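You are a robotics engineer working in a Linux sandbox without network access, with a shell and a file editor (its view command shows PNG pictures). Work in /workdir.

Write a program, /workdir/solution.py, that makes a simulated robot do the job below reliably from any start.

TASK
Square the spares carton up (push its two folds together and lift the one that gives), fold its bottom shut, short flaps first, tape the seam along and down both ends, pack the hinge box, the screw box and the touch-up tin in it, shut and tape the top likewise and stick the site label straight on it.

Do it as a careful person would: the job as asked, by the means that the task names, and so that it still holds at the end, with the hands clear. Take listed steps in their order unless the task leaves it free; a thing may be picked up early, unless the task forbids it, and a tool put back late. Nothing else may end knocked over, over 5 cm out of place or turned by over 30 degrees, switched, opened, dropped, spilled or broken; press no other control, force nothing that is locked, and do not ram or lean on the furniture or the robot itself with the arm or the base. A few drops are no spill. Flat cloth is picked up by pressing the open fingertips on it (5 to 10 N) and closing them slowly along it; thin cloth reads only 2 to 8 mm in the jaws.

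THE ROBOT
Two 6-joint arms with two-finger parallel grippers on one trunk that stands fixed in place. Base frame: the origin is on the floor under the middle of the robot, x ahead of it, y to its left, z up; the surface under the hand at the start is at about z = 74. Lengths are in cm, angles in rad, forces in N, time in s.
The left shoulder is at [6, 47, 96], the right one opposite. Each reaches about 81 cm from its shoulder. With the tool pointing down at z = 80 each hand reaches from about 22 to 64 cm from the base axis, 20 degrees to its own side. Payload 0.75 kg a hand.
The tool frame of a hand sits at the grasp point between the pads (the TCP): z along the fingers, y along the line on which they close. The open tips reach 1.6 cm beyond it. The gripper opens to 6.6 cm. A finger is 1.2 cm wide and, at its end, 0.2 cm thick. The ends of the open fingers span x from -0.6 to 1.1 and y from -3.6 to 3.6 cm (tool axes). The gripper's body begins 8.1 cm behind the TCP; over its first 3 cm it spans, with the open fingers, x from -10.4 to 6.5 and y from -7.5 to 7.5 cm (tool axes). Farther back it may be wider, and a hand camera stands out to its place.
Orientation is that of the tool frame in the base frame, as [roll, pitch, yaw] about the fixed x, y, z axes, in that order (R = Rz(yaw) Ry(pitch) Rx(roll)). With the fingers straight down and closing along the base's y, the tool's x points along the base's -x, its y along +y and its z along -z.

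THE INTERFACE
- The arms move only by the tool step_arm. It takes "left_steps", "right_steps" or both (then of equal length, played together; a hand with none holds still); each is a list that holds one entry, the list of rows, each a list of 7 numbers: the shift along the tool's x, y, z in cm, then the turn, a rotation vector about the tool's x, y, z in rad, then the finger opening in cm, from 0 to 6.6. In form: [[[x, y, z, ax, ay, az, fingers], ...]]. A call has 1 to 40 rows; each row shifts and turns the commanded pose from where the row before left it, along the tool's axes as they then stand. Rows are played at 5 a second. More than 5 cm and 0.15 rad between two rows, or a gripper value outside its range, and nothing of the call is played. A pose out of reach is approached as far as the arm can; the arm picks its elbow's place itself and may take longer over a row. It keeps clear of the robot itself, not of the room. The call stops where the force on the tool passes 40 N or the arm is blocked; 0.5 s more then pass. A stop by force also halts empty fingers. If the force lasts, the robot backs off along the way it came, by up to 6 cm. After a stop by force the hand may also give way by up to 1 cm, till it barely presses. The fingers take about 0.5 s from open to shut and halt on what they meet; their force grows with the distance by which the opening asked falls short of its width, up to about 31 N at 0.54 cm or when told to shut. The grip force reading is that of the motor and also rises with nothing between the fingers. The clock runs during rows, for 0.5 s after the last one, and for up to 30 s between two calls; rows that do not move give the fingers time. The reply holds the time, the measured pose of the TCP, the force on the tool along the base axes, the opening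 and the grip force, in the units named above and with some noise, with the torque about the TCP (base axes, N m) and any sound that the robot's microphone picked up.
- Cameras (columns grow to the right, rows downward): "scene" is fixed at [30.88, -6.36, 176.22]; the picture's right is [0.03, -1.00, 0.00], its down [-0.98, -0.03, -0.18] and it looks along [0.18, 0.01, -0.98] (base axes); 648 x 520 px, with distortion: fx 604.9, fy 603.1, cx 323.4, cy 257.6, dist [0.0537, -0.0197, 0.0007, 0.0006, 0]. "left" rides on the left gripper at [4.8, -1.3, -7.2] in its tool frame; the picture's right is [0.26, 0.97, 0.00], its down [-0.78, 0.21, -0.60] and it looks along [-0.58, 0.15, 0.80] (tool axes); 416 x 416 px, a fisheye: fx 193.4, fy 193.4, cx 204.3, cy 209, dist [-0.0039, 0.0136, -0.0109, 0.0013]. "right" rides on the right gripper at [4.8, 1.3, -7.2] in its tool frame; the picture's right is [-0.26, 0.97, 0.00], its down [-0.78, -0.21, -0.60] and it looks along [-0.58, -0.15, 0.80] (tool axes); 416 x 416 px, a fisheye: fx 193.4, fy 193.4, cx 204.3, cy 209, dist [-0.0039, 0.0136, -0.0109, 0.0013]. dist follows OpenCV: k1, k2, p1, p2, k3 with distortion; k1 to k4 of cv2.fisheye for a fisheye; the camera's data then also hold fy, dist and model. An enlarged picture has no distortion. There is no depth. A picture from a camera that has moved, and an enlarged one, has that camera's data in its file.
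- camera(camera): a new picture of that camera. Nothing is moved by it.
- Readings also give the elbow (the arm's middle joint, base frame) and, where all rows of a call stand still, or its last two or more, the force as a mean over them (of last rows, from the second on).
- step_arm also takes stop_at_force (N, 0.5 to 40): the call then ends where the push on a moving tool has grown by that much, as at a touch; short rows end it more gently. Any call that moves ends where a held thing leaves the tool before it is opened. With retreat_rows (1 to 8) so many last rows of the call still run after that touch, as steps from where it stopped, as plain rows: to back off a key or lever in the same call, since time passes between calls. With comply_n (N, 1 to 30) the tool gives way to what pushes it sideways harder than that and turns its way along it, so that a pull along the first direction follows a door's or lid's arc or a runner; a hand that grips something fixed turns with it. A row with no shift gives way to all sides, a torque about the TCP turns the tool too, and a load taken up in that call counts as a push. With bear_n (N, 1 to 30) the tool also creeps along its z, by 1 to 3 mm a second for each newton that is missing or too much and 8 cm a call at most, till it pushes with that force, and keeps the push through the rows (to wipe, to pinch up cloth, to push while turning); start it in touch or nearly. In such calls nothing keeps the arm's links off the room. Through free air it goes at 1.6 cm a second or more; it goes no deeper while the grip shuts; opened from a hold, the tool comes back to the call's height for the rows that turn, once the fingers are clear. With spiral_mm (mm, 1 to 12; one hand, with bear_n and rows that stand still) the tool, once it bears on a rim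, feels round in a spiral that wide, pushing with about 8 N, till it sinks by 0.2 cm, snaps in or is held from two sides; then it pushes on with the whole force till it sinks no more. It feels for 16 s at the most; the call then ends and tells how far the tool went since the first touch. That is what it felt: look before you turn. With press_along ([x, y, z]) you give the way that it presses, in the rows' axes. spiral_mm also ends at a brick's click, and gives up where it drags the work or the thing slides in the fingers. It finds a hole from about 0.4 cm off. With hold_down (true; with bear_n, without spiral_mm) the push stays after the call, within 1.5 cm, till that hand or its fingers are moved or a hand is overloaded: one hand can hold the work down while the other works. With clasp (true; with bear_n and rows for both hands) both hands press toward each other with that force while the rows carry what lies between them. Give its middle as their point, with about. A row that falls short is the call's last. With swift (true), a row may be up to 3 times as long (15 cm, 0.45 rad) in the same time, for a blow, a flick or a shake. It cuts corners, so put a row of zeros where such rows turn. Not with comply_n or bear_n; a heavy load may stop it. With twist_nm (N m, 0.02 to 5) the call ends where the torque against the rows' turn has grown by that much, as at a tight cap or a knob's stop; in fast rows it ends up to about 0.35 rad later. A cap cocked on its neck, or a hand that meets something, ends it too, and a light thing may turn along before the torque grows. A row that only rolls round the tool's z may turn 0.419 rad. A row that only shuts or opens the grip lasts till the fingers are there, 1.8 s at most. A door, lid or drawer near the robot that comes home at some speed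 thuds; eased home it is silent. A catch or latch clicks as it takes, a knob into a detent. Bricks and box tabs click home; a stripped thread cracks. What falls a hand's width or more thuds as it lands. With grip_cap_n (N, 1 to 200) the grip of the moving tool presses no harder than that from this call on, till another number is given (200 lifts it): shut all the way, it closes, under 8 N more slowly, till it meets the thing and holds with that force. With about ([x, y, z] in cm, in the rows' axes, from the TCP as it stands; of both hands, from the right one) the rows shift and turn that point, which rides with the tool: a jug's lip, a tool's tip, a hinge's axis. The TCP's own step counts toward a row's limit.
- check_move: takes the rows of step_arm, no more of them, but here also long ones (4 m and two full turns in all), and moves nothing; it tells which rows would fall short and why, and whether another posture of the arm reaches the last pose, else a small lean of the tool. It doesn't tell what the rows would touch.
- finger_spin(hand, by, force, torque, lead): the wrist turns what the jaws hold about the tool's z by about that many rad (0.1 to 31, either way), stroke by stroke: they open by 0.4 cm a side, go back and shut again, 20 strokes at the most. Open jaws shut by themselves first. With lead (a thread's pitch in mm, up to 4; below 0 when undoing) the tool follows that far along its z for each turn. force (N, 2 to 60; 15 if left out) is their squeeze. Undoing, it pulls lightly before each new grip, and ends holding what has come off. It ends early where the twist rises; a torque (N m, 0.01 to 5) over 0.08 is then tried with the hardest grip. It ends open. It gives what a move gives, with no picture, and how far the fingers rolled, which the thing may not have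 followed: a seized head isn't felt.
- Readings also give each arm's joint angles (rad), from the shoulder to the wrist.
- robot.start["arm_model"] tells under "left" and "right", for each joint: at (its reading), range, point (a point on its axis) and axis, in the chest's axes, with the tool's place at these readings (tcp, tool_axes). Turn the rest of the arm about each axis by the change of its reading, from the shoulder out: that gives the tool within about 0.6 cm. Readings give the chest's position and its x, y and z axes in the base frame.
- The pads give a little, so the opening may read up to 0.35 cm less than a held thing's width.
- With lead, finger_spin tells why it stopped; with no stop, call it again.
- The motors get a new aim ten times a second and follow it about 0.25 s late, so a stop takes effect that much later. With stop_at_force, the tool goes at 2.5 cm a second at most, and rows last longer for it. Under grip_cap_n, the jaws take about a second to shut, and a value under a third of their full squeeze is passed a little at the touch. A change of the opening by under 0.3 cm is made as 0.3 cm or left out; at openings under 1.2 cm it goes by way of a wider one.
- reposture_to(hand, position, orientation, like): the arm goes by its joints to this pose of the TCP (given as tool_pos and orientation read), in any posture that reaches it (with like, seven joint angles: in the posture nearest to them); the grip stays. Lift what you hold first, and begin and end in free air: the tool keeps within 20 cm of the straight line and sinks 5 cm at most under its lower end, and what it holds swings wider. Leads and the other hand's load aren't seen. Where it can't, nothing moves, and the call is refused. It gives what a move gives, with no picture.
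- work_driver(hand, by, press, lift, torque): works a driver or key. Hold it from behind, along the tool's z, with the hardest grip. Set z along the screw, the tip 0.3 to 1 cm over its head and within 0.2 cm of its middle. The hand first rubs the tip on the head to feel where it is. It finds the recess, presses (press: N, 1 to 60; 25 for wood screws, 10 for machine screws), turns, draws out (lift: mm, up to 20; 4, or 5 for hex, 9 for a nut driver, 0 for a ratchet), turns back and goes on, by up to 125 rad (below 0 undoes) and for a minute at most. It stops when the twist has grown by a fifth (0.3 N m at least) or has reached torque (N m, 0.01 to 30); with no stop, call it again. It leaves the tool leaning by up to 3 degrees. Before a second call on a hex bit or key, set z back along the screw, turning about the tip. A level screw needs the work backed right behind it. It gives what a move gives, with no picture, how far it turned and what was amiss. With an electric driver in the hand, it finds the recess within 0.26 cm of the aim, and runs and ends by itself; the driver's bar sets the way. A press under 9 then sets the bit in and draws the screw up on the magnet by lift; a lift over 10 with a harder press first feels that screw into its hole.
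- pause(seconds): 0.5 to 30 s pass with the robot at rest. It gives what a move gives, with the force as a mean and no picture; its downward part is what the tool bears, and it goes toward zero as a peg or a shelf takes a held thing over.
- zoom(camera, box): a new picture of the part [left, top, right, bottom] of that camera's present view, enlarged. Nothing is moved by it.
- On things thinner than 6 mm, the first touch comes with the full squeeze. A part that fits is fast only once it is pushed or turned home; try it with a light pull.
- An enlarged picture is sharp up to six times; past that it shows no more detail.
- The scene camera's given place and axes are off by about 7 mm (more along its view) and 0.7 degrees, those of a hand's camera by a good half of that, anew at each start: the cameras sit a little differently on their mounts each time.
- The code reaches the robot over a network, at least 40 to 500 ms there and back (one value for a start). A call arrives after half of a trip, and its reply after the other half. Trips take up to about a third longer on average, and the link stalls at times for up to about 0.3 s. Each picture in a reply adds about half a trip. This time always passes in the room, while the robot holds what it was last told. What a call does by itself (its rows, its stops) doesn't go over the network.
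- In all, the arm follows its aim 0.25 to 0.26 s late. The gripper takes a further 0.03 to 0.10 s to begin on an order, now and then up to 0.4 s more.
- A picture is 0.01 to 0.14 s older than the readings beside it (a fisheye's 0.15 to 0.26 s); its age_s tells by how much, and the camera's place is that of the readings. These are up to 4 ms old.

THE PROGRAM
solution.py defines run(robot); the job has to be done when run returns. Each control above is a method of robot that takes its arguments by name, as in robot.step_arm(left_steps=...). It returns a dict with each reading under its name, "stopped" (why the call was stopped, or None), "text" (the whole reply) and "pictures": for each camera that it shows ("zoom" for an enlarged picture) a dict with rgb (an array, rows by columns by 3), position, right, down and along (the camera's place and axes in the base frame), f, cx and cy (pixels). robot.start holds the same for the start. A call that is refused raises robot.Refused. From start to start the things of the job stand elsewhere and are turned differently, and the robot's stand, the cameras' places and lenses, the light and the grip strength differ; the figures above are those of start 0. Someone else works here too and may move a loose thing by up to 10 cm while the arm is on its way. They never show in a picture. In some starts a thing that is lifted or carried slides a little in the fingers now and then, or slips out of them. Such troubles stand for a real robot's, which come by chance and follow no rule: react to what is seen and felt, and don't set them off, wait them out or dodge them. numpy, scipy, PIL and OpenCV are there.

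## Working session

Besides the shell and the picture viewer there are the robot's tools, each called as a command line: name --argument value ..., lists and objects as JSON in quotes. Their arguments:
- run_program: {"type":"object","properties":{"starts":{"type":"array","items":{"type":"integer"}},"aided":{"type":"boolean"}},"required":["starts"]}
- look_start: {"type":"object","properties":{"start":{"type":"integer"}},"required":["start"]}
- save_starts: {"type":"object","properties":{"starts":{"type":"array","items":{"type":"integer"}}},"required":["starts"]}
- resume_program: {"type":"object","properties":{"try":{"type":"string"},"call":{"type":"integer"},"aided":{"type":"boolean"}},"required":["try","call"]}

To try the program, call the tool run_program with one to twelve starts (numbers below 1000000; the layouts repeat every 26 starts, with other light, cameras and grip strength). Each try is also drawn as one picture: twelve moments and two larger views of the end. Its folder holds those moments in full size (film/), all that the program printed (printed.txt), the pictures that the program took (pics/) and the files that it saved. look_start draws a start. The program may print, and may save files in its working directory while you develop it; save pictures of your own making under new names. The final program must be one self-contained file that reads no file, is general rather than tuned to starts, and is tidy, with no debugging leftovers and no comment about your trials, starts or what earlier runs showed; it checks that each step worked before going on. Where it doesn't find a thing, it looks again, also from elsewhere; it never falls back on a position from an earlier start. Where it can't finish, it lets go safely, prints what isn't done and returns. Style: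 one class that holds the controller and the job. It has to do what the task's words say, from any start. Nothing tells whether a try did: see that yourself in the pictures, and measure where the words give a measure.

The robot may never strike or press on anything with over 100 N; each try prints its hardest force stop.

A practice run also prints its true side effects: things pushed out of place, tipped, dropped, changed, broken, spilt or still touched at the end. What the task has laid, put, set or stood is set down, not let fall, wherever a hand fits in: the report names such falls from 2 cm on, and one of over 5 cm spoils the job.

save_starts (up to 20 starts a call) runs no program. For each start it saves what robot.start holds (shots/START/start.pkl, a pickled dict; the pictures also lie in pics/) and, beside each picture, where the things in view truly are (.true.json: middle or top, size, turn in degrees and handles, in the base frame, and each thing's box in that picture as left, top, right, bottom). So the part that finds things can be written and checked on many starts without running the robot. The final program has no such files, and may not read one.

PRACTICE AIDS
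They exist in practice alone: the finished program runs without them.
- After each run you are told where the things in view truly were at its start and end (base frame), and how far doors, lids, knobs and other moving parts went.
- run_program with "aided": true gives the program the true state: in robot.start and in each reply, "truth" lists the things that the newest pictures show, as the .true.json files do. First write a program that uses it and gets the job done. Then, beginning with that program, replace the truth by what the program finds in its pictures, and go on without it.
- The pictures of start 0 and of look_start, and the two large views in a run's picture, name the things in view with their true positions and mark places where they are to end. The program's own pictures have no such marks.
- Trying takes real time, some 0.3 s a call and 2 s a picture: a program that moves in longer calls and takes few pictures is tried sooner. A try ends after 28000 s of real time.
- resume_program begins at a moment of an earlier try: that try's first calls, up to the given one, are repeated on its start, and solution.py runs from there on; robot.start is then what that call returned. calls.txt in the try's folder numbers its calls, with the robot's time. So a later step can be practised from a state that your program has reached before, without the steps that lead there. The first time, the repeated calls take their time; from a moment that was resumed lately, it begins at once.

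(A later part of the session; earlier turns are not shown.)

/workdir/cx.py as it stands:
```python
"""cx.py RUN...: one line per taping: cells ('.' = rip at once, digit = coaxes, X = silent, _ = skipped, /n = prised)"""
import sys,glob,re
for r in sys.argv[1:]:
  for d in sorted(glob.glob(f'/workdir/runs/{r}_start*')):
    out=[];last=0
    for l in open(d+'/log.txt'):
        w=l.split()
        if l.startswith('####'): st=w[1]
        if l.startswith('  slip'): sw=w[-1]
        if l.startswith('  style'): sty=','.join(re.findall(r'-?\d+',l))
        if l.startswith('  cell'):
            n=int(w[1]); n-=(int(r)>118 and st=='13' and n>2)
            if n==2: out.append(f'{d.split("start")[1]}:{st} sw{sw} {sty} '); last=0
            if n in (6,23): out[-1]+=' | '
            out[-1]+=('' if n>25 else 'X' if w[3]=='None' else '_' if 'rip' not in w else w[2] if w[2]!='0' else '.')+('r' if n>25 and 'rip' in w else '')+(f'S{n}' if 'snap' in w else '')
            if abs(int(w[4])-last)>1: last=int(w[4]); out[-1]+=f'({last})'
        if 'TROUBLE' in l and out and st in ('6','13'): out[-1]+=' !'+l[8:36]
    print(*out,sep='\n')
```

View /tmp/a.png

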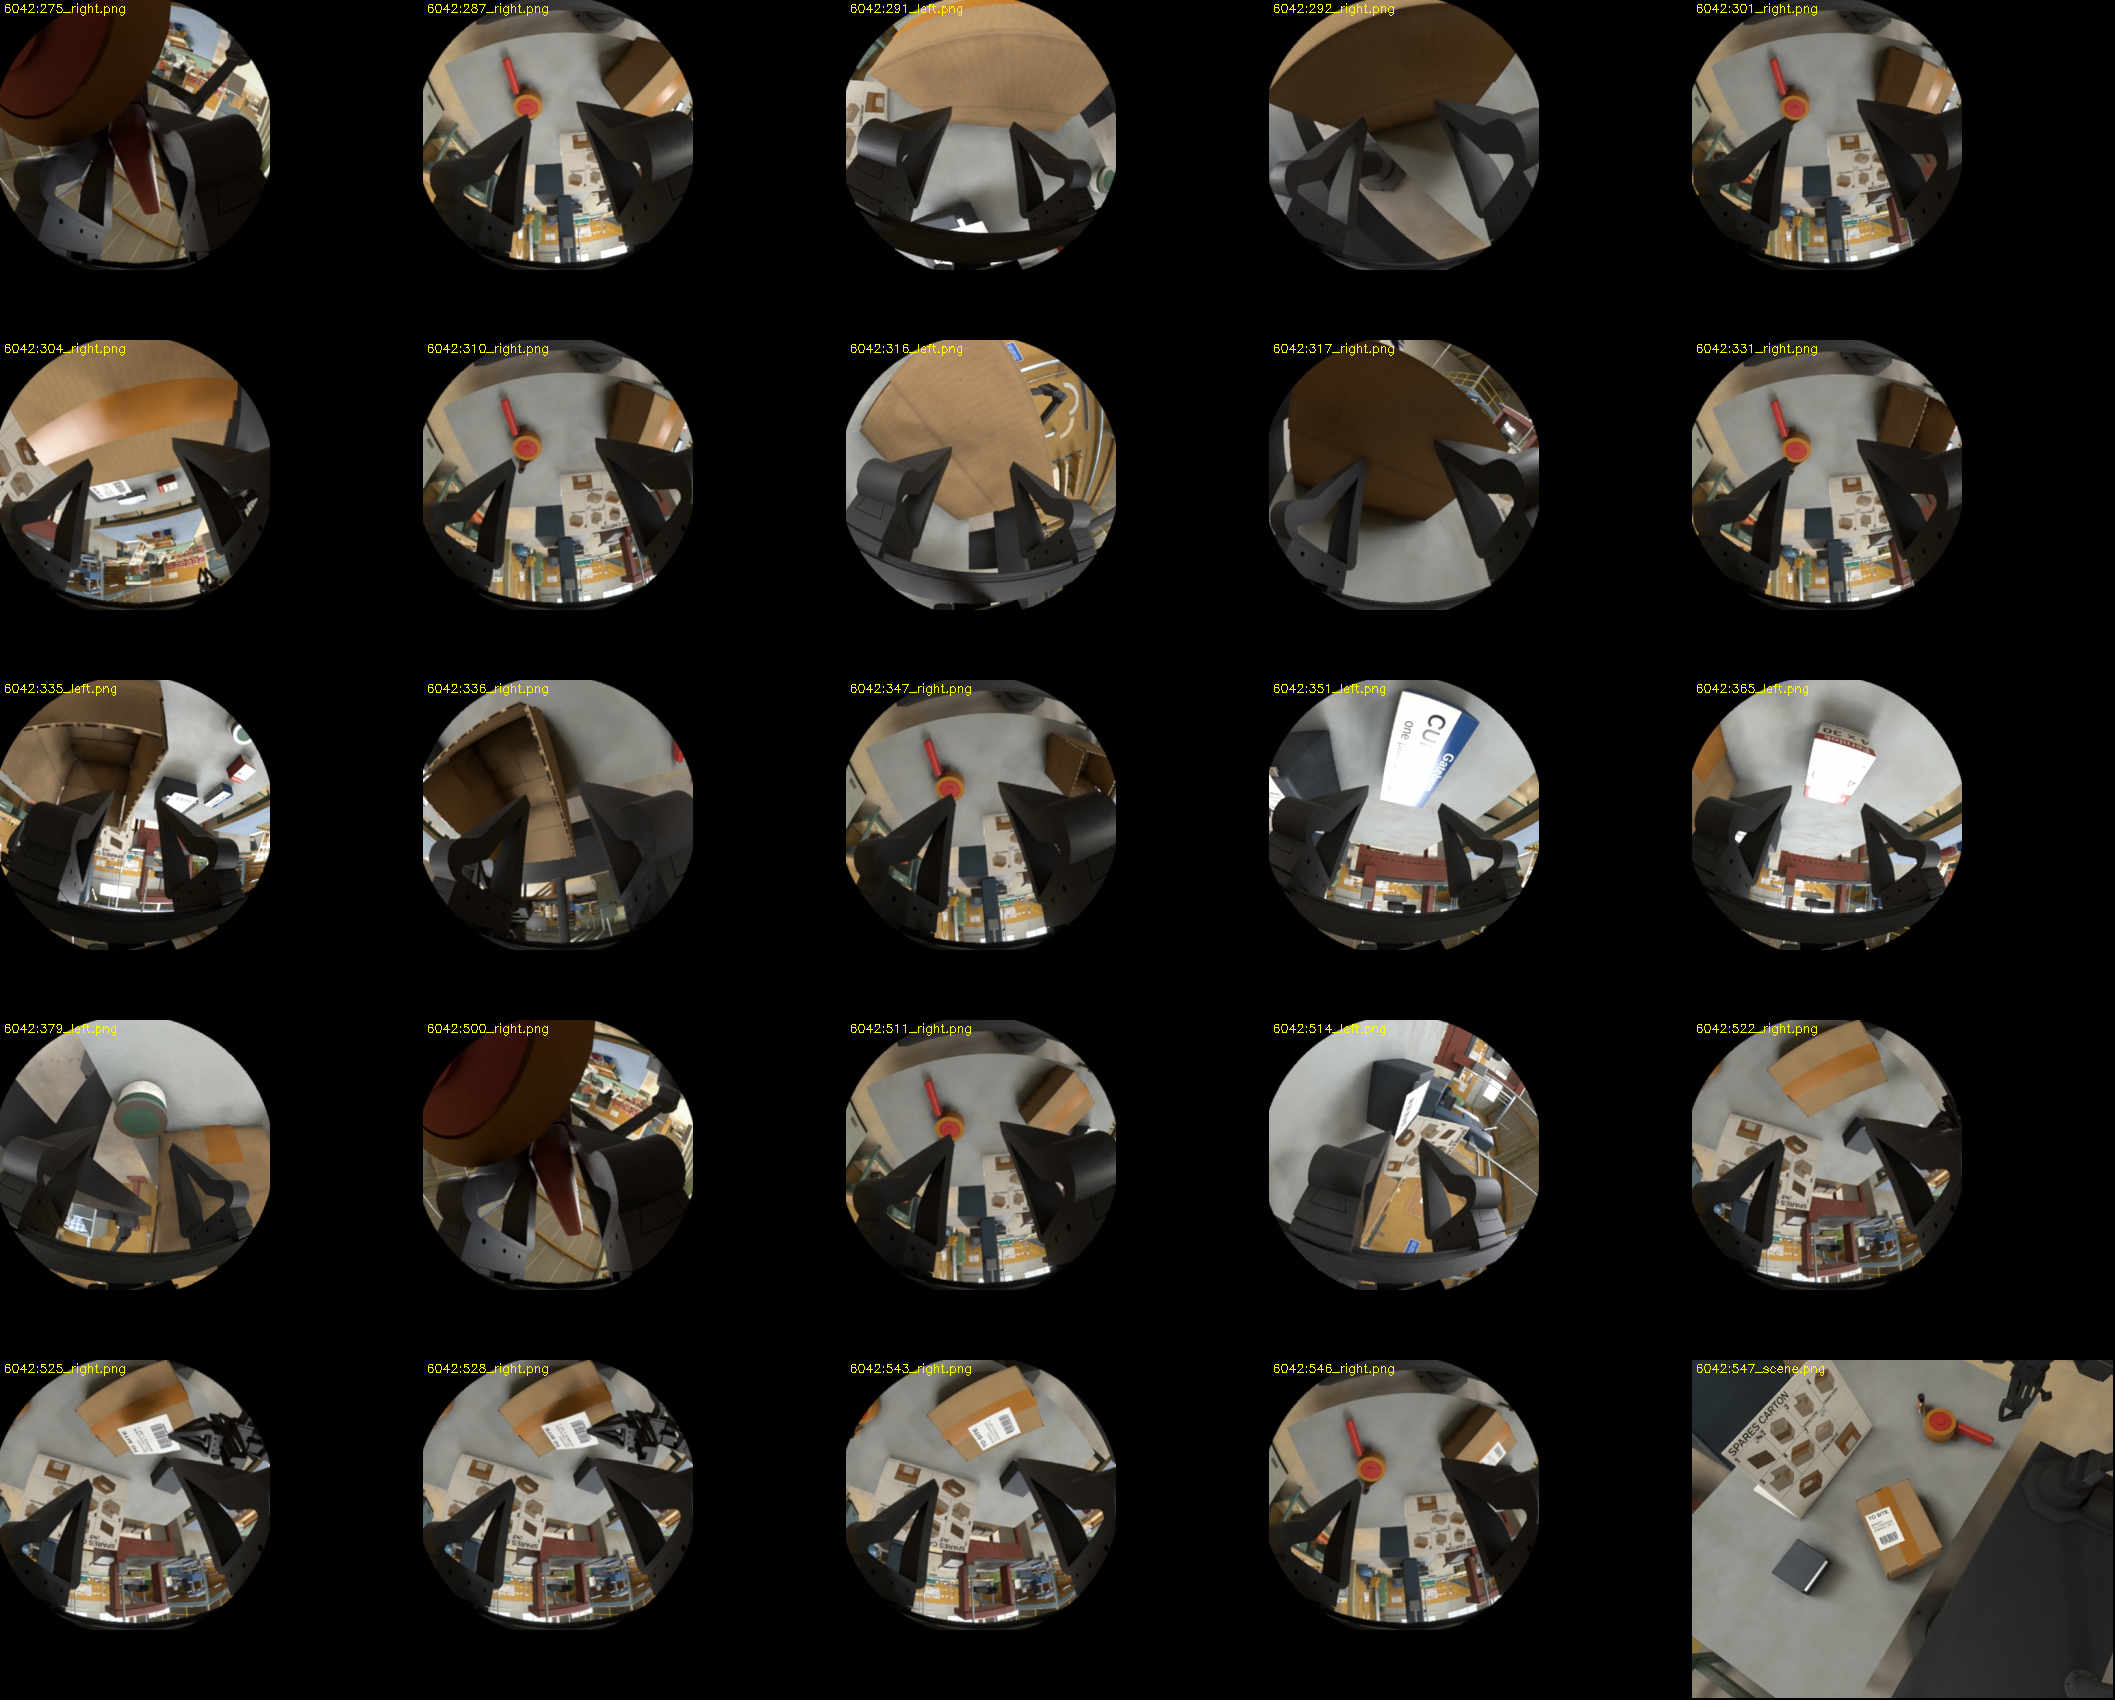

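```bash
cd /workdir/src; cat 50_seeing.py 55_finding.py; grep -n "def peek" -A22 dev_overlay.py; grep -n "PEEK" -B3 -A3 dev_overlay.py
```

```text
    # ------------------------------------------------------------ looking

    def view(self, camera, picture):
        """A picture with what is needed to measure in it."""
        if camera not in self.grey:
            self.grey[camera] = table_grey(picture)
        arms = [self.balls(h, self.joints(h), self.width(h)) for h in HANDS if h != camera]
        if camera in HANDS:
            arms.append(carried(self.tool(camera), finger_balls(self.width(camera)) * [1, 1, 1, 1.35]))
        view = {'camera': camera, 'picture': picture, 'image': balanced(picture, self.grey[camera]),
                'arms': np.vstack(arms), 'mount': camera_pose(picture)}
        if camera in HANDS:
            view.update(motors=self.motors(camera), mount=inv(self.reading(camera)) @ view['mount'])
        return view

    def look(self, camera):
        return self.view(camera, self.call('camera', camera=camera)['pictures'][camera])

    def looks(self, name):
        """Views by the scene camera and by each empty hand that is near the thing."""
        near = [h for h in HANDS if self.load[h] is NO_LOAD and norm(self.aim(h)[:2, 3] - self.spots[name][:2]) < 42]
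        self.latest = [self.look(camera) for camera in (*near, 'scene')]
        return self.latest

    def eye(self, view, error=None):
        """Where the camera of a view truly was."""
        camera = view['camera']
        error = self.errors[camera] if error is None else error
        T = view['mount'] @ offset(error[-6:])
        return footing(camera, error) @ fk(camera, view['motors'] + error[:6]) @ T if camera in HANDS else T

    def overhead(self, views, points, names):
        """The maps of the named colours at these points, blended from all views, and the weight that each view has at each point."""
        sums, weights = dict.fromkeys(names, 0), []
        for view in views:
            eye = self.eye(view)
            maps, way = colours(view, project(view['picture'], eye, points)), eye[:3, 3] - points
            weight = maps['known'] * ramp(way[..., 2] / norm(way), 0.55, 0.9) * (way @ eye[:3, 2] < 0)
            weights.append(np.float32(weight * ~hidden(eye[:3, 3], points, view['arms']) * np.minimum(view['picture']['f'] / norm(way), 10)))
            for c in names:
                sums[c] = sums[c] + (maps[c].T * weights[-1].T).T
        return {c: np.float32(sums[c].T / (sum(weights).T + 0.05)).T for c in names}, np.array(weights)

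    def table_edge(self, views, points, contrast):
        """The first row of these points on the table's plane at which the table ends in a straight line, or the view does."""
        maps, weights = self.overhead(views, points, ['rgb'])
        balls = np.insert(points.reshape(-1, 3), 3, 2.5, axis=1)
        bare = np.min([gaps(balls, self.obstacles[name]) for name in ('carton', 'label', 'gun', *GOODS)], axis=0) > 0
        usable = (weights.sum(axis=0) > 1) & bare.reshape(points.shape[:2])
        change = np.ma.masked_array(maps['rgb'][4:] - maps['rgb'][:-4], np.dstack([~(usable[4:] & usable[:-4])] * 3))
        strength = norm(np.ma.median(change, axis=1).filled(1))
        return points[3 + np.argmax(np.r_[strength, 1] > contrast), 0]

    def seam(self, view, rim):
        """The dark line between the long flaps: how plain it is, how far it lies off the rim's middle and how far it is turned."""
        best, across = (0, 0, 0), np.arange(-50, 51) * 0.06
        maps, weights = self.overhead([view], app(rim, grid(np.arange(-44, 45) / 4, across, 0)), ['rgb', 'card'])
        light = maps['rgb'].mean(axis=2) + 0.05
        beside, card = (np.minimum(np.roll(a, 7, 1), np.roll(a, -7, 1)) for a in (light, maps['card'] * (weights[0] > 0.3)))
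        groove = np.clip(1 - light / beside, 0, 0.5) * card
        for turn in np.arange(-7, 7.1, 0.25):
            line = sum(np.roll(row, -round((i - 44) / 4 * sin(turn) / 0.06)) for i, row in enumerate(groove)) / 4
            best = max(best, (line.max() - np.median(line), across[line.argmax()], turn))
        return best

    def match(self, views, name, spot, reach, turns):
        """The best match of a thing within reach (cm) of a spot and at these turns from it: its score, up to 1, and its spot."""
        parts = shape(name, spot)
        height = max(p[1][2, 3] for p in parts)
        radius = max(norm(p[1][:2, 3] - spot[:2]) + norm(p[2]) for p in parts) + 2
        step = max(0.3, radius / 50)
        inner, outer = (np.arange(-int(r / step), int(r / step) + 1) * step for r in (radius, radius + reach))
        maps, weights = self.overhead(views, grid(spot[0] + outer, spot[1] + outer, height), {p[0] for p in parts} - {'any'})
        unseen = np.float32(0.35 * ramp(weights.sum(axis=0), 0.5, 0))
        origin = np.average([self.eye(view)[:3, 3] for view in views], axis=0, weights=weights.sum(axis=(1, 2)) + 1e-9)
        best = (-1, spot)
        for turn in turns:
            turned = np.r_[spot[:2], spot[2] + turn, spot[3:]]
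            seen, score = cast(origin, grid(spot[0] + inner, spot[1] + inner, height), shape(name, turned)), 0
            for colour, values in maps.items():
                inside = seen == colour
                around = (cv2.blur(np.float32(inside), (9, 9)) > 0.1) & ~inside & (seen != 'any')
                template = np.float32(inside / max(1, inside.sum()) - around / max(1, around.sum()))
                score = score + cv2.matchTemplate(values + unseen, template, cv2.TM_CCORR) / len(maps)
            where = np.array(np.unravel_index(score.argmax(), score.shape))
            if score.max() > best[0]:
                best = (float(score.max()), np.r_[turned[:2] + (where - (len(score) - 1) / 2) * step, turned[2:]])
        return best

    def fit(self, views, spots, reaches, calibrate=False):
        """Moves the things (and the cameras' and joints' errors) till their outlines lie on those in the views.

        Gives the spots, and for each thing the share of its outline that the better views show there.
        """
        state = {name: np.array(spot, float) for name, spot in spots.items()}
        prior = {name: (spot.copy(), spread(spot)) for name, spot in state.items()}
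        for camera in {view['camera'] for view in views} if calibrate else ():
            state[camera] = self.errors[camera].copy()
            prior[camera] = (0, ERROR_SPREAD[camera in HANDS])
        ends = np.cumsum([0] + [len(x) for x in state.values()])
        columns = {key: slice(a, b) for key, a, b in zip(state, ends, ends[1:])}
        for reach in reaches:
            bodies = {name: [shape(name, state[name] + d) for d in nudges(prior[name][1])] for name in spots}
            slopes, misses, noise, shares = [], [], [], {name: [0.0] for name in spots}
            for view in views:
                camera, picture = view['camera'], view['picture']
                eyes = [self.eye(view, state[camera] + d) for d in nudges(prior[camera][1])] if calibrate else [self.eye(view)]
                for name, body in bodies.items():
                    index, local, found, normal, count = outline(view, eyes[0], body[0], reach)
                    if len(index) < 4:
                        continue
                    points = [placed_points(parts, index, local) for parts in body]
                    slope = np.zeros((len(index), ends[-1]))
                    for key, pairs in ((name, [(eyes[0], p) for p in points]), (camera, [(e, points[0]) for e in eyes])):
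                        miss = np.column_stack([((project(picture, *pair) - found) * normal).sum(axis=1) for pair in pairs])
                        if key in columns:
                            slope[:, columns[key]] = (miss[:, 1:] - miss[:, :1]) / NUDGE
                    pixel = norm(points[0] - eyes[0][:3, 3]) / picture['f']
                    slopes.append(slope), misses.append(miss[:, 0]), noise.append(np.hypot(0.4, max(0.06, reach / 5) / pixel))
                    shares[name].append((np.abs(miss[:, 0]) < np.hypot(0.8, 0.2 / pixel)).sum() / max(count, 20))
            if not slopes:
                return spots, dict.fromkeys(spots, 0.0)
            noise = np.concatenate(noise)
            slope, miss = np.vstack(slopes) / noise[:, None], np.concatenate(misses) / noise
            drift, step = np.concatenate([(state[key] - prior[key][0]) / prior[key][1] for key in state]), np.zeros(ends[-1])
            for _ in range(8):
                weighted = slope.T / (1 + (miss + slope @ step) ** 2) / 6
                step = -np.linalg.solve(weighted @ slope + np.eye(ends[-1]), weighted @ miss + drift)
            for key in state:
                state[key] += step[columns[key]] * prior[key][1]
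        for camera in state.keys() - spots.keys():
            if camera in HANDS:
                self.q[camera] = self.q[camera] + (state[camera] - self.errors[camera])[:6]
            self.errors[camera] = state[camera]
        return {name: state[name] for name in spots}, {name: sorted(found)[-1 - len(found) // 5] for name, found in shares.items()}

    # ------------------------------------------------------------ finding the things

    def note(self, name, spot):
        self.spots[name] = np.array(spot, float)
        self.obstacles['carton' if name in CARTON else name] = bulk(name, spot)
        if name in CARTON:
            self.state = name

    def seek(self, name, spot, views, reach=12, search=False):
        """Looks for a thing at a spot, then within reach (cm) of there; gives how well it fits, and where."""
        def fitted(guess):
            spots, shares = self.fit(views, {name: guess}, (2, 1.2, 0.7, 0.4, 0.3))
            return shares[name], spots[name]
        result = (0, None) if search else fitted(spot)
        if result[0] > 0.8:
            return result
        return max(result, fitted(self.match(views, name, spot, reach, TURNS.get(name, range(-24, 25, 6)))[1]), key=lambda pair: pair[0])

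    def find(self, name, views, reach=12, search=False):
        share, spot = self.seek(name, self.spots[name], views, reach, search)
        found = share > (0.4 if self.errors['scene'].any() else 0.2)
        if found:
            self.note(name, spot)
        return found

    def identify(self):
        """Finds the carton, and with that in which of its possible states it is."""
        views, guesses = self.looks(self.state), [(state, self.spots[state]) for state in self.possible or [self.state]]
        guesses += [(state, np.r_[spot[:3], corner]) for state, spot in guesses if state == 'lying' for corner in (20, 45)]
        share, spot, state = max(((*self.seek(*guess, views), guess[0]) for guess in guesses), key=lambda fit: fit[0])
        if self.possible == tuple(RIM):
            shut = self.shows('lit card', app(placed(spot, RIM['inverted']), [(x, y, 0) for x in range(-9, 10) for y in (-5, 0, 5)])) > 0.85
            state = 'inverted' if shut else 'upright'
            share, spot = self.seek(state, np.r_[spot[:3], self.spots[state][3:]], views)
        if share > 0.5:
            self.note(state, spot)
        else:
            self.locate(state)
        self.possible = ()
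        return state

    def withdraw(self, *hands):
        for hand in hands or HANDS:
            if np.abs(self.q[hand] - self.rest[hand]).max() > 0.1:
                self.travel(hand, self.rest[hand], speed=25)

    def resting(self, hand, camera):
        """A posture to wait in, in which the arm hides little of the bench from a camera at this place."""
        bench = grid(np.arange(26, 60, 2), np.arange(-34, 20, 2), TABLE + 8)
        postures = [REST + [turn, lean, -lean, 0, 0, 0] for lean in (0, -0.3) for turn in (0, -0.4, -0.8, 0.3)]
        return min(postures, key=lambda q: hidden(camera, bench, self.balls(hand, q) + [0, 0, 0, 1.5]).mean() + 0.03 * norm(q - REST))

    def above(self, hand, place):
        """The pose from which a hand's camera looks down on a place, past its fingers."""
        way = (place - shoulder(hand)) * [1, 1, 0]
        wrist = shoulder(hand) + np.clip(norm(way) - 4, 24, 45) * unit(way) + 33 * Z
        return back(pose(wrist, axes(place - wrist, -way)), -HAND)

    def locate(self, name, guess=None, reach=12):
        """Finds a thing from where the hands are or, failing that, with a hand's camera over it."""
        if guess is not None:
            self.note(name, guess)
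        if not self.find(name, self.looks(name), reach):
            hand = 'left' if self.spots[name][1] > -5 and not self.push['left'].any() or self.load['right']['weight'] else 'right'
            self.withdraw(hand)
            scene = self.look('scene')
            self.travel(hand, self.above(hand, placed(self.spots[name])[:3, 3]))
            if not self.find(name, [scene, self.look(hand)], 2 * reach):
                raise RuntimeError(f'the {name} {"carton " * (name in CARTON)}is not to be seen')
        return self.spots[name]

    def shows(self, colour, points):
        """The share of this colour at those of the points that the latest views can see; 0.5 if they see none."""
        maps, weights = self.overhead(self.latest, np.array([points]), [colour])
        return np.average(maps[colour], weights=weights.sum(axis=0)) if weights.max() > 1 else 0.5

    def confirm(self, colour, points, complaint):
        if self.shows(colour, points) < 0.35:
            raise RuntimeError(complaint)

    def approach(self, name, script, camera=None):
        """Plays a script's first, free steps, following the thing if it has been moved meanwhile; gives the script as it then stands.

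        If a hand's camera is named, the hand closes in by one more step, and the script is aimed by that camera alone.
        """
        for _ in range(4):
            before, steps = self.spots[name], script()
            hands = [hand for step in steps[:2] for hand in HANDS if step.get('free') and hand in step]
            self.play(steps, 0, len(hands) + bool(camera))
            if self.find(name, [self.look(camera)] if camera else self.looks(name)) and change(self.spots[name], before) < 1.5:
                self.note(name, self.spots[name] if camera else before)
                return script()
            self.withdraw(*hands)
            if change(self.locate(name, before), before) < 1:
                self.play(script(), 0, len(hands))
                return script()
        raise RuntimeError('the work does not keep still')

    def sights(self, hand, target):
        """Postures, as unlike as can be, from which a hand's camera sees the target."""
        found, random = [], np.random.default_rng(0)
        heading, other = math.degrees(math.atan2(*(target - shoulder(hand))[1::-1])), self.balls(OTHER[hand], self.q[OTHER[hand]])
        for _ in range(600):
            wrist = shoulder(hand) + Rz(heading + random.uniform(-35, 35)) @ [random.uniform(28, 56), 0, random.uniform(4, 30)]
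            R = axes(target - wrist, -Rz(heading)[:, 0]) @ Rz(random.uniform(-100, 100)) @ Ry(random.uniform(-5, 30)) @ Rx(random.uniform(-25, 25))
            q, spare = ik(hand, pose(wrist + HAND * R[:, 2], R))
            if spare > 2 and self.room(hand, q) > 0.3 and q[4] > 0.4:
                balls = self.balls(hand, q)
                if min(gap(balls, obstacle) for obstacle in self.obstacles.values()) > 3 and gap_between(balls, other) > 5:
                    found.append(q)
        chosen = [self.q[hand]]
        for _ in range(9):
            chosen.append(max(found, key=lambda q: norm((q - np.array(chosen)) * [2, 2, 2, 1, 1.5, 0.7]).min()))
        for i in range(1, 9):
            chosen[i:] = sorted(chosen[i:], key=lambda q: np.abs(q - chosen[i - 1]).max())
        return chosen[1:]

    def survey(self):
        """Looks at the bench from many sides, to find all things and how far the joints and cameras are off."""
        self.obstacles['unknown'] = block(pose([60, 0, 78]), [200, 200, 12]) + block(pose([80, -15, 90]), [40, 80, 26])
        self.spots = {name: np.array(middle, float) for name, (middle, _) in SEARCH.items()}
        camera = np.array(self.robot.start['pictures']['scene']['position'])
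        self.obstacles['camera'] = block(pose(camera), [8, 8, 8])
        self.rest = {hand: self.resting(hand, camera) for hand in HANDS}
        self.withdraw()
        views = [self.look('scene')]
        if not self.find('flat', views, SEARCH['flat'][1], True):
            self.locate('flat')
        first = self.spots['flat']
        for hand in HANDS:
            for q in self.sights(hand, app(placed(first), [0, -8.5, 1])):
                self.travel(hand, q, speed=25)
                views.append(self.look(hand))
            for x, y in ((42, 22), (50, 32)) if hand == 'left' else ((48, -52),):
                self.travel(hand, pose([x, y, 100], DOWN @ Ry(10)), speed=25)
                views.append(self.look(hand))
            self.withdraw(hand)
        if norm((self.locate('flat') - first) * [1, 1, 0.3]) > 1.2:
            raise RuntimeError('the carton was moved during the survey')
        spots, shares = self.fit(views, {'flat': first}, (5, 4, 3, 2, 1.2, 0.7, 0.4), calibrate=True)
        if shares['flat'] < 0.3:
            raise RuntimeError('the views do not agree')
        self.note('flat', spots['flat'])
        for name in ('label', 'gun', *GOODS):
            if not self.find(name, views, SEARCH[name][1], True):
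                self.locate(name, reach=SEARCH[name][1])
        things = {name: self.spots[name] for name in ('flat', 'label', 'gun', *GOODS)}
        for name, spot in self.fit(views, things, (0.7, 0.4, 0.3), calibrate=True)[0].items():
            self.note(name, spot)
        self.note('leaflet', self.match(views, 'leaflet', self.spots['leaflet'], SEARCH['leaflet'][1], TURNS['leaflet'])[1])
        front = self.table_edge(views, grid(np.arange(39, 19, -0.25), np.arange(-60, 30, 0.5), TABLE), 0.09)[0]
        left = self.table_edge(views, grid(np.arange(front + 2, 72, 0.5), np.arange(24, 50, 0.25), TABLE).swapaxes(0, 1), 0.2)[1]
        self.edges = (front, left)
        del self.obstacles['unknown']
231:    def peek(self, state):
232-        K = placed(self.spots[state], RIM[state])
233-        for hand, T in (('left', pose(app(K, [23, -3, 6]), Rz(-35) @ DOWN)), ('right', pose(app(K, [-23, 3, 5]), Ry(-35) @ Rz(150) @ DOWN))):
234-            try: self.travel(hand, T, 6.6); self.look(hand); self.withdraw(hand)
235-            except RuntimeError as e: log('peek', e)
102-            self.report(e); log('FAILED', name); raise
103-        self.angles(); self.save(str(self.number + 1))
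104-        if name == 'plan': log(self.edges, self.stations)
105:        if name == 'lay_gun_aside' and PEEK: self.peek(self.state)
106-
107-    def why(b, script, lim=0.6):
108-        out = {}
```

```bash
cd /workdir/src; cat 40_motion.py 45_planning.py
```

```text
class Packer:
    """Drives the two soft arms in true space, looks at the work and does the job."""

    def __init__(self, robot):
        self.robot, self.now = robot, robot.start
        self.errors = {'left': np.zeros(18), 'right': np.zeros(18), 'scene': np.zeros(6), 'known': np.zeros(6)}
        self.q = {h: self.joints(h) for h in HANDS}
        self.sent = {h: pose(self.reading(h)[:3, 3], DOWN) for h in HANDS}
        self.jaw = {h: 6.6 for h in HANDS}
        self.trail = {h: np.zeros(6) for h in HANDS}
        self.push = {h: np.zeros(3) for h in HANDS}
        self.load = {h: NO_LOAD for h in HANDS}
        self.obstacles, self.planned = dict(STAND), {}
        self.grey, self.spots, self.stations = {}, {}, {}
        self.edges, self.zone, self.grip_on_gun, self.grip_on_label = None, np.zeros((0, 4)), None, None
        self.state, self.possible, self.in_hand, self.latest, self.heard = 'flat', (), None, [], []
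        self.rest, self.random = dict.fromkeys(HANDS, REST), np.random.default_rng(0)

    # ------------------------------------------------------------ readings

    def call(self, name, **arguments):
        try:
            reply = getattr(self.robot, name)(**arguments)
        except self.robot.Refused as refusal:
            raise RuntimeError(f'{name} was refused: {refusal}')
        if 'left_tool_pos' in reply:
            self.now = reply
        self.heard += re.findall(r'\w+', ' '.join(re.findall('heard: (.*)', reply['text'])))
        return reply

    def reading(self, hand):
        return pose(self.now[hand + '_tool_pos'], Rotation.from_euler('xyz', self.now[hand + '_orientation']).as_matrix())

    def motors(self, hand):
        rough = np.delete(self.now[hand + '_joint angles'], 2)
        return ik_near(hand, self.reading(hand), rough)[0] if abs(rough[4]) > 0.1 and rough[2] > 0.3 else rough

    def joints(self, hand):
        return self.motors(hand) + self.errors[hand][:6]

    def place(self, hand, q):
        return footing(hand, self.errors[hand]) @ fk(hand, q)

    def tool(self, hand):
        return self.place(hand, self.joints(hand))

    def aim(self, hand):
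        return self.place(hand, self.q[hand])

    def width(self, hand):
        return self.now[hand + '_gripper_width']

    # ------------------------------------------------------------ moving

    def room(self, hand, q):
        """How far the nearest joint is from its stop."""
        motors = q - self.errors[hand][:6]
        return min((motors - LIMITS[:, 0]).min(), (LIMITS[:, 1] - motors).min())

    def posture(self, hand, T, flipped=False, near=None):
        T = inv(footing(hand, self.errors[hand])) @ T
        q, spare = ik(hand, T, flipped) if near is None else ik_near(hand, T, near)
        if spare < 0.3 or self.room(hand, q) < 0.03:
            raise RuntimeError(f'the {hand} hand cannot reach {T[:3, 3].round()}')
        return q

    def rows(self, keys, pushes, speed):
        """For each hand, rows of joint angles and push that run through its key poses (straight) or key postures."""
        paths = {h: [np.r_[self.q[h], self.push[h]]] for h in keys}
        for i in range(max(map(len, keys.values()))):
            count, excess = 1, 2
            while excess > 1.001:
                parts, excess = {}, 0
                for h in keys:
                    goal, q, push = keys[h][min(i, len(keys[h]) - 1)], paths[h][-1][:6], paths[h][-1][6:]
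                    qs = [q]
                    for t in np.arange(1, count + 1) / count:
                        qs.append(q + (goal - q) * t if goal.ndim == 1 else self.posture(h, blend(self.place(h, q), goal, t), near=qs[-1]))
                    final = fk(h, qs[-1])[:3, :3].T @ pushes[h][min(i, len(pushes[h]) - 1)] if h in pushes else push
                    parts[h] = np.hstack([qs, np.linspace(push, final, count + 1)])[1:]
                    excess = max(excess, norm(final - push) / count / 2.5)
                    for a, b in zip(qs, qs[1:]):
                        step, turn = apart(fk(h, a), fk(h, b))
                        excess = max(excess, step / min(speed / 5, 3.8), turn / min(speed / 60, 0.115), np.abs(b - a).max() / 0.2)
                if count > 300:
                    raise RuntimeError('a path runs through a singular posture')
                count = max(count + 1, math.ceil(count * excess))
            for h in keys:
                paths[h] += list(parts[h])
        return paths

    def order(self, hand, row, change):
        """The pose to ask for so that the soft arm comes to rest at the row's joint angles with the row's push."""
        q, load = row[:6], self.load[hand]
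        self.trail[hand] = np.clip(self.trail[hand] + change[:6] / 0.003, -1, 1)
        down = TRAIL_DOWN + np.eye(6)[1] * 0.028 * max(0.0, math.sin(q[1] + CRANK + 0.1))
        friction = self.trail[hand] * np.where(self.trail[hand] > 0, TRAIL_UP, down)
        bend = give(hand, q, row[6:], load['point']) + give(hand, q, load['weight'] * fk(hand, q)[2, :3], load['middle'])
        return fk(hand, q - self.errors[hand][:6] + bend + friction)

    def move(self, left=None, right=None, speed=18.0, jaws=None, push=None, wait=0, steady=False, **options):
        """Moves through poses or postures; push gives the force that each hand is to exert at each of them.

        A steady move does not help the joints over their friction where they turn back, as that makes the hand hop.
        """
        keys = {h: [k] if isinstance(k, np.ndarray) else list(k) for h, k in zip(HANDS, (left, right)) if k is not None}
        pushes = {h: np.atleast_2d(force) for h, force in (push or {}).items()}
        for h in [*(jaws or {}), *pushes]:
            keys.setdefault(h, [self.q[h]])
        paths = {h: path + path[-1:] * wait for h, path in self.rows(keys, pushes, speed).items()}
        self.jaw.update(jaws or {})
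        total = min(map(len, paths.values())) - 1
        for first in range(0, total, 40):
            last = min(total, first + 40)
            orders, steps = {h: [self.sent[h]] for h in paths}, {h + '_steps': [[]] for h in paths}
            for (h, path), i in itertools.product(paths.items(), range(first, last)):
                A, B = orders[h][-1], self.order(h, path[i + 1], (path[i + 1] - path[i]) * (not steady))
                step, turn = apart(A, B)
                orders[h].append(blend(A, B, 1 / max(1, step / 4.95, turn / 0.149)))
                D = inv(A) @ orders[h][-1]
                steps[h + '_steps'][0].append(np.r_[D[:3, 3], rotvec(D[:3, :3]), self.jaw[h]].tolist())
            reply = self.call('step_arm', **steps, **options)
            if reply['stopped'] or 'out of reach' in reply['text']:
                self.catch_up(reply['text'], orders)
                raise RuntimeError('a move ended early: ' + (reply['stopped'] or 'out of reach'))
            for h, path in paths.items():
                self.sent[h], self.q[h], self.push[h] = orders[h][-1], path[last][:6], path[last][6:]

    def catch_up(self, text, orders):
        """Finds out where the commands stand after a call that ended early."""
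        for h in HANDS:
            here = self.reading(h)
            if 'now the measured one' in text:
                self.sent[h] = here
            elif h in orders:
                way = [blend(A, B, t) for A, B in zip(orders[h], orders[h][1:]) for t in np.linspace(0, 1, 11)]
                self.sent[h] = min(way, key=lambda T: np.dot(apart(T, here), (1, 3)))
            else:
                continue
            self.q[h], self.push[h] = self.joints(h), np.zeros(3)

    def relax(self, *hands):
        self.move(push={h: np.zeros(3) for h in hands})

    def settle(self, *hands):
        """In free air: takes what the hands are off their aim out of the moves that follow."""
        for h in hands:
            self.sent[h] = self.reading(h) @ inv(fk(h, self.q[h] - self.errors[h][:6])) @ self.sent[h]

    def reposture(self, hand, q):
        """Goes by the joints, as a wrist has to in order to flip over."""
        motors = q - self.errors[hand][:6]
        T = fk(hand, motors)
        reply = self.call('reposture_to', hand=hand, position=T[:3, 3].tolist(), like=np.insert(motors, 2, 0).tolist(),
                          orientation=Rotation.from_matrix(T[:3, :3]).as_euler('xyz').tolist())
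        if reply['stopped']:
            self.catch_up(reply['text'], {hand: [self.reading(hand)] * 2})
            raise RuntimeError('a move ended early: ' + reply['stopped'])
        self.sent[hand], self.q[hand] = T, q

    # ------------------------------------------------------------ finding a free way

    def balls(self, hand, q, jaw=None, load=None):
        T, elbow, wrist = links(hand, q)
        own = np.vstack([hand_balls(hand, self.jaw[hand] if jaw is None else jaw), (load or self.load[hand])['balls']])
        forearm = np.column_stack([np.linspace(wrist, elbow, 8), np.full(8, 3.6)])
        return carried(footing(hand, self.errors[hand]), np.vstack([carried(T, own), forearm]))

    def route(self, hand, goal, jaw, margin=2.5):
        """Postures up to the goal that keep clear of everything known, less so only near a tight start or end."""
        start, other = self.q[hand], self.balls(OTHER[hand], self.q[OTHER[hand]])
        low, high = LIMITS.T + self.errors[hand][:6] + [[0.1], [-0.1]]
        (low if goal[4] > 0 else high)[4] = math.copysign(0.25, goal[4])

        def body(q):
            return self.balls(hand, q, jaw)

        def distances(balls):
            return np.array([gap_between(balls, other)] + [gap(balls, o) for o in self.obstacles.values()])

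        def dip(q):
            return abs(fk(hand, q)[2, 2])

        load, ends = self.load[hand], [(body(q), distances(body(q)) - 0.25) for q in (start, goal)]
        steepest, weakest = max(load['dip'], dip(start) + 0.04, dip(goal) + 0.04), min(0, strength(hand, start, load['weight']))

        def free(q):
            balls = body(q)
            need = np.min([slack + 0.2 * norm((balls - end)[:, :3]).max() for end, slack in ends], axis=0)
            return np.all(distances(balls) >= np.minimum(need, margin)) and strength(hand, q, load['weight']) > weakest and dip(q) <= steepest

        def clear(a, b):
            count = math.ceil((norm((body(a) - body(b))[:, :3]).max() + 5 * np.abs(a - b).max()) / 1.5) + 1
            return all(free(a + (b - a) * i / count) for i in sorted(range(1, count + 1), key=lambda i: i * 0.618 % 1))

        def tree(q):
            T = fk(hand, q)
            ways = [[q]]
            for step in (-4 * T[:3, 2], -8 * T[:3, 2], 6 * Z, 12 * Z, 22 * Z, 8 * Z - 5 * T[:3, 2],
                         8 * unit(shoulder(hand) - T[:3, 3]) - 8 * T[:3, 2]):
                out, spare = ik_near(hand, shifted(T, step), q)
                if spare > 1 and np.all(out > low) and np.all(out < high) and clear(q, out):
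                    ways.append([q, out])
            return ways

        def shortcut(way):
            if len(way) == 1:
                return []
            i = next(i for i in range(len(way) - 1, 0, -1) if i == 1 or clear(way[0], way[i]))
            return [way[i]] + shortcut(way[i:])

        if clear(start, goal):
            return [goal]
        trees, random = (tree(start), tree(goal)), self.random
        for a, b in sorted(itertools.product(*trees), key=lambda pair: np.abs(pair[0][-1] - pair[1][-1]) @ SWEEP):
            if clear(a[-1], b[-1]):
                return shortcut(a + b[::-1])
        for i in range(1500):
            aim = np.clip(start + random.random() * (goal - start) + random.normal(0, 0.25 + i / 1500, 6), low, high)
            way = min(trees[i % 2], key=lambda w: np.abs(w[-1] - aim) @ SWEEP)
            new = way[-1] + (aim - way[-1]) * min(1, 25 / (np.abs(way[-1] - aim) @ SWEEP))
            if clear(way[-1], new):
                trees[i % 2].append(way + [new])
                for rest in sorted(trees[1 - i % 2], key=lambda w: np.abs(w[-1] - new) @ SWEEP)[:2]:
                    if clear(new, rest[-1]):
                        return shortcut((way + [new] + rest[::-1])[::-1 if i % 2 else 1])
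        raise RuntimeError(f'no free way for the {hand} hand')

    def travel(self, hand, goal, jaw=None, **options):
        """Goes through free air to a pose or posture, round all that is known."""
        goal = goal if goal.ndim == 1 else self.posture(hand, goal)
        jaw = self.jaw[hand] if jaw is None else jaw
        if goal[4] * self.q[hand][4] < 0:
            roll, bend = (goal + self.q[hand])[[3, 5]] / 2, 0.3 * np.sign(goal[4])
            self.travel(hand, np.array([0.35, -0.6, 2.1, roll[0], -bend, roll[1]]), jaw)
            self.reposture(hand, np.array([0.35, -0.6, 2.1, roll[0], bend, roll[1]]))
        self.move(**{hand: self.route(hand, goal, max(jaw, self.jaw[hand]))}, jaws={hand: jaw}, wait=1, **options)
        self.settle(hand)


    # ------------------------------------------------------------ planning

    def trace(self, script):
        """Follows a script on paper: the postures for its free steps, what each pose has to spare (cm) and the balls that it sweeps."""
        postures, spares, swept = {}, [], []
        for hand in HANDS:
            runs, jaw, load = [], self.jaw[hand], self.load[hand]
            for number, step in enumerate(script):
                jaw, poses = step.get('jaws', {}).get(hand, jaw), step.get(hand, [])
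                for T in [poses] if isinstance(poses, np.ndarray) else poses:
                    load = step.get('load', load)
                    if step.get('free') or not runs:
                        runs.append((number, []))
                    runs[-1][1].append((inv(footing(hand, self.errors[hand])) @ T, jaw, load))
            for number, run in runs:
                qs, spare = self.chain(hand, [T for T, _, _ in run], 0)
                if min(spare) < 1:
                    qs, spare = max((qs, spare), self.chain(hand, [T for T, _, _ in run], 1), key=lambda option: np.minimum(option[1], 1).sum())
                postures[number] = qs[0]
                for room, q, (_, jaw, load) in zip(spare, qs, run):
                    swept.append(self.balls(hand, q, jaw, load))
                    spares.append(min(room, strength(hand, q, load['weight']), gap(swept[-1][:HAND_BALLS], STAND['plate']) + 0.9))
        swept += [np.insert(step['passes'], 3, step.get('sway', 0), axis=1) for step in script if 'passes' in step]
        return postures, spares, swept

    def chain(self, hand, poses, flipped):
        qs, spare = [ik(hand, poses[0], flipped)[0]], []
        for T in poses:
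            q, reach = ik_near(hand, T, qs[-1])
            qs.append(q)
            bend = (q[4] - np.array([0, self.errors[hand][4]])) * (-1 if flipped else 1)
            wrist = min(np.interp(bend.min(), (-2, 0.07, 0.14, 0.27, 2), (-40, 0.6, 1.3, 2, 40)), 2.5 * (math.pi - abs(q[3] - qs[-2][3])))
            spare.append(min(reach + 0.3, 25 * self.room(hand, q), wrist))
        return qs[1:], spare

    def margins(self, script, names):
        """All that a script has to spare: in reach, which weighs most, from these obstacles and on the table's top."""
        _, spares, swept = self.trace(script)
        starts, balls = np.cumsum([0] + [len(b) for b in swept[:-1]]), np.vstack(swept)
        clear = np.min([gaps(balls, obstacle) for name, obstacle in (self.obstacles | self.planned).items() if name in names], axis=0)
        support = [step['rests'][:, 0].min() - self.edges[0] + 3.5 for step in script if 'rests' in step]
        return np.r_[np.minimum(spares, 4 * np.array(spares) - 4.4), np.minimum.reduceat(clear, starts), support]

    def arrange(self, script, usual):
        """The values (x, y, yaw, ...) near the usual ones that leave the script most room."""
        def values(x):
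            return np.array(usual) + (x - 10) * np.array([2, 2, 4, 2, 2, 2])[:len(x)]

        def shortfalls(x):
            return np.r_[np.maximum(0, 2 - self.margins(script(values(x)), FIXED)) ** 1.5, 0.1 * (x - 10)]
        results = []
        for first in ((0, 0), (-2, -2), (0, -3), (-1, 2), (0, 4)):
            results.append(least_squares(shortfalls, 10 + np.pad(first, (0, len(usual) - 2)), diff_step=0.003, x_scale=0.1,
                                         xtol=0.003, ftol=0.02, max_nfev=12))
            if results[-1].fun.max() < 2.5:
                break
        return values(min(results, key=lambda result: result.cost).x)

    def choose(self, script, options, names):
        """The first of the options that leaves the script room enough, else the one that leaves most; and that room."""
        best = (math.inf,)
        for option in options:
            margins = self.margins(script(*option), names)
            if margins.min() > 0.8:
                return option, margins.min()
            best = min(best, ((np.maximum(0, 1.5 - margins) ** 6).sum(), option, margins.min()), key=lambda entry: entry[0])
        return best[1:]

    def best(self, script, options, names=('plate', 'label', 'leaflet')):
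        return script(*self.choose(script, options, names)[0])

    def play(self, script, first=0, last=None):
        """Carries out a script, or this part of it."""
        postures, spares, _ = self.trace(script)
        if min(spares, default=1) < 0.6:
            raise RuntimeError('the work is out of reach')
        shifts = dict.fromkeys(HANDS, 0 * Z)
        for number, step in list(enumerate(script))[first:last]:
            hand = 'left' if 'left' in step else 'right'
            self.load[hand] = step.get('load', self.load[hand])
            if step.get('free'):
                jaw = step.get('jaws', self.jaw)[hand]
                if jaw != self.jaw[hand] or np.abs(postures[number] - self.q[hand]) @ SWEEP > 5:
                    self.travel(hand, postures[number], jaw)
            else:
                self.move(**{key: [shifted(T, shifts[key]) for T in np.reshape(value, (-1, 4, 4))] if key in HANDS else value
                             for key, value in step.items() if key not in REMARKS})
            self.settle(*step.get('settle', ()))
            for hand in step.get('feel', ()):
                shifts[hand] = (self.tool(hand) - self.aim(hand))[2, 3] * Z
                if shifts[hand][2] > 0.4:
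                    raise RuntimeError(f'the {hand} hand did not come down to the table')
            if any(not 0.05 < self.width(hand) < 0.9 for hand in step.get('holding', ())):
                raise RuntimeError('a flap is not in the jaws')
```

```bash
cd /workdir; grep -h "peek" runs/12[01]*/log.txt runs/115*/log.txt | grep -v "^ *[0-9]" | head; grep -n "TROUBLE" runs/121_start155/log.txt runs/121_start165/log.txt; python3 cx.py 121 | head -60
```

```text
[284] peek:2442 L p[20.3  5.1 98.5] e[-0.2  0.  -0.3] F[-2.  6. -1.] w6.6
[286] peek:2442 L p[ 31.3  42.  111.1] e[ 0.1  0.  -0.1] F[ 4. -2.  3.] w6.6
[287] peek:2442 R p[ 55.5 -25.4  97.6] e[ 0.1  0.1 -0.2] F[-5. -3. -0.] w6.6
[289] peek:2442 R p[ 31.  -41.8 111.1] e[-0.2 -0.1 -0. ] F[5. 1. 3.] w6.6
[257] peek:2442 L p[19.5  2.8 98.3] e[-0.2 -0.2 -0.5] F[-2.  7. -2.] w6.6
[259] peek:2442 L p[ 31.4  42.1 110.7] e[ 0.2  0.2 -0.3] F[ 4. -0.  2.] w6.6
[260] peek:2442 R p[ 56.  -25.7  97.9] e[0.1 0.2 0.1] F[-6. -3. -1.] w6.6
[262] peek:2442 R p[ 31.  -41.9 111.2] e[-0.3 -0.  -0.1] F[4. 1. 2.] w6.6
[497] peek:2442 L p[24.   3.6 90.3] e[-0.2 -0.2 -0.1] F[-3.  6. -0.] w6.57
[499] peek:2442 L p[ 31.3  42.2 110.5] e[-0.   0.3 -0.5] F[ 4. -2.  2.] w6.57
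runs/121_start155/log.txt:69:TROUBLE a move ended early: stopped in row 5 (left hand): the held thing left the tool; the commanded pose is now the measured one [('make_room', 1733), ('pick', 1773)]
runs/121_start155/log.txt:231:TROUBLE the gun has swung too far in the jaws [('tape', 2042), ('tape_script', 2421), ('tape_script', 2011)]
runs/121_start155/log.txt:601:TROUBLE a move ended early: out of reach [('tape', 2044), ('lay_tape', 2424), ('lay_tape', 2032)]
runs/121_start155/log.txt:605:TROUBLE a move ended early: out of reach [('let_go', 2152), ('relax', 1202)]
runs/121_start155/log.txt:614:TROUBLE reposture_to was refused: it found no way there; nothing moved [('let_go', 2168), ('lay_gun_down', 2004), ('travel', 1295), ('reposture', 1213), ('call', 2257), ('call', 1084)]
runs/121_start165/log.txt:534:TROUBLE a move ended early: out of reach [('tape', 2044), ('lay_tape', 2424), ('lay_tape', 2032)]
runs/121_start165/log.txt:538:TROUBLE a move ended early: out of reach [('let_go', 2152), ('relax', 1202)]
154:6 sw9.6 0,6,0,165,4 ... | .........1... | ...S27(4)
154:13 sw8.6 0,21,12,165,4 ..2(6) | .(0)........... | .(3)_(8).(11)S26
155:6 sw4.9 0,6,0,165,0 .... | X.3......... | ...S27(2)
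155:13 sw6.0 0,21,12,165,4 ... | ............ | ..(3) !a move ended early: out of r !a move ended early: out of r !reposture_to was refused: it
155:13 sw1.7 0,24,12,165,0 ... | ............ | ..(4).(8)S26(10)
156:6 sw1.6 0,6,0,165,0 ... | ......3..... | ...S26
156:13 sw1.6 0,24,12,165,0 ... | ............ | ..1(3)S26
157:6 sw1.1 0,6,0,165,0 .... | X........1.. | ...S27
157:13 sw1.8 0,24,12,165,4 ... | ............ | .1(2).S26
158:6 sw1.3 0,6,0,165,0 ... | ............ | ..1S27(2)
158:13 sw2.8 0,24,12,165,0 ... | ............ | .(2)_.(7)S26
159:6 sw0.1 0,6,0,165,0 ... | ............ | ..1S26
159:13 sw0.6 0,24,12,150,0 ... | ............ | ..1S26
160:6 sw10.2 0,6,0,165,0 X !the tape does not take [('ta
160:6 sw-0.4 0,6,0,165,0 ... | .........1.1 | ...S27
160:13 sw0.1 0,24,12,165,4 ... | ............ | .1.S26
161:6 sw-0.6 0,6,0,150,0 ... | ............ | ..1S27
161:13 sw1.9 0,24,12,165,0 ... | ............ | .1(4).S26(6)
162:6 sw0.1 0,6,0,165,0 ... | ........1.11. | ...S27
162:13 sw6.3 0,21,12,165,4 ... | ............ | ...S26(2)
163:6 sw-0.5 0,6,0,165,0 ... | .........1.1 | ...S27
163:13 sw1.3 0,24,12,160,0 ... | ............ | .1.S26
164:6 sw8.4 0,6,0,165,0 3.. | .....3...... | ...S27
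164:13 sw1.3 0,24,12,150,0 ... | ............ | ...S26
165:6 sw6.5 0,6,0,165,0 ... | .....3..11... | ..1S27(3)
165:13 sw4.2 0,21,12,165,0 ... | ............ | . !a move ended early: out of r !a move ended early: out of r
165:13 sw4.1 0,24,12,165,0 ... | ............ | ._(4).(8)S26(11)
```

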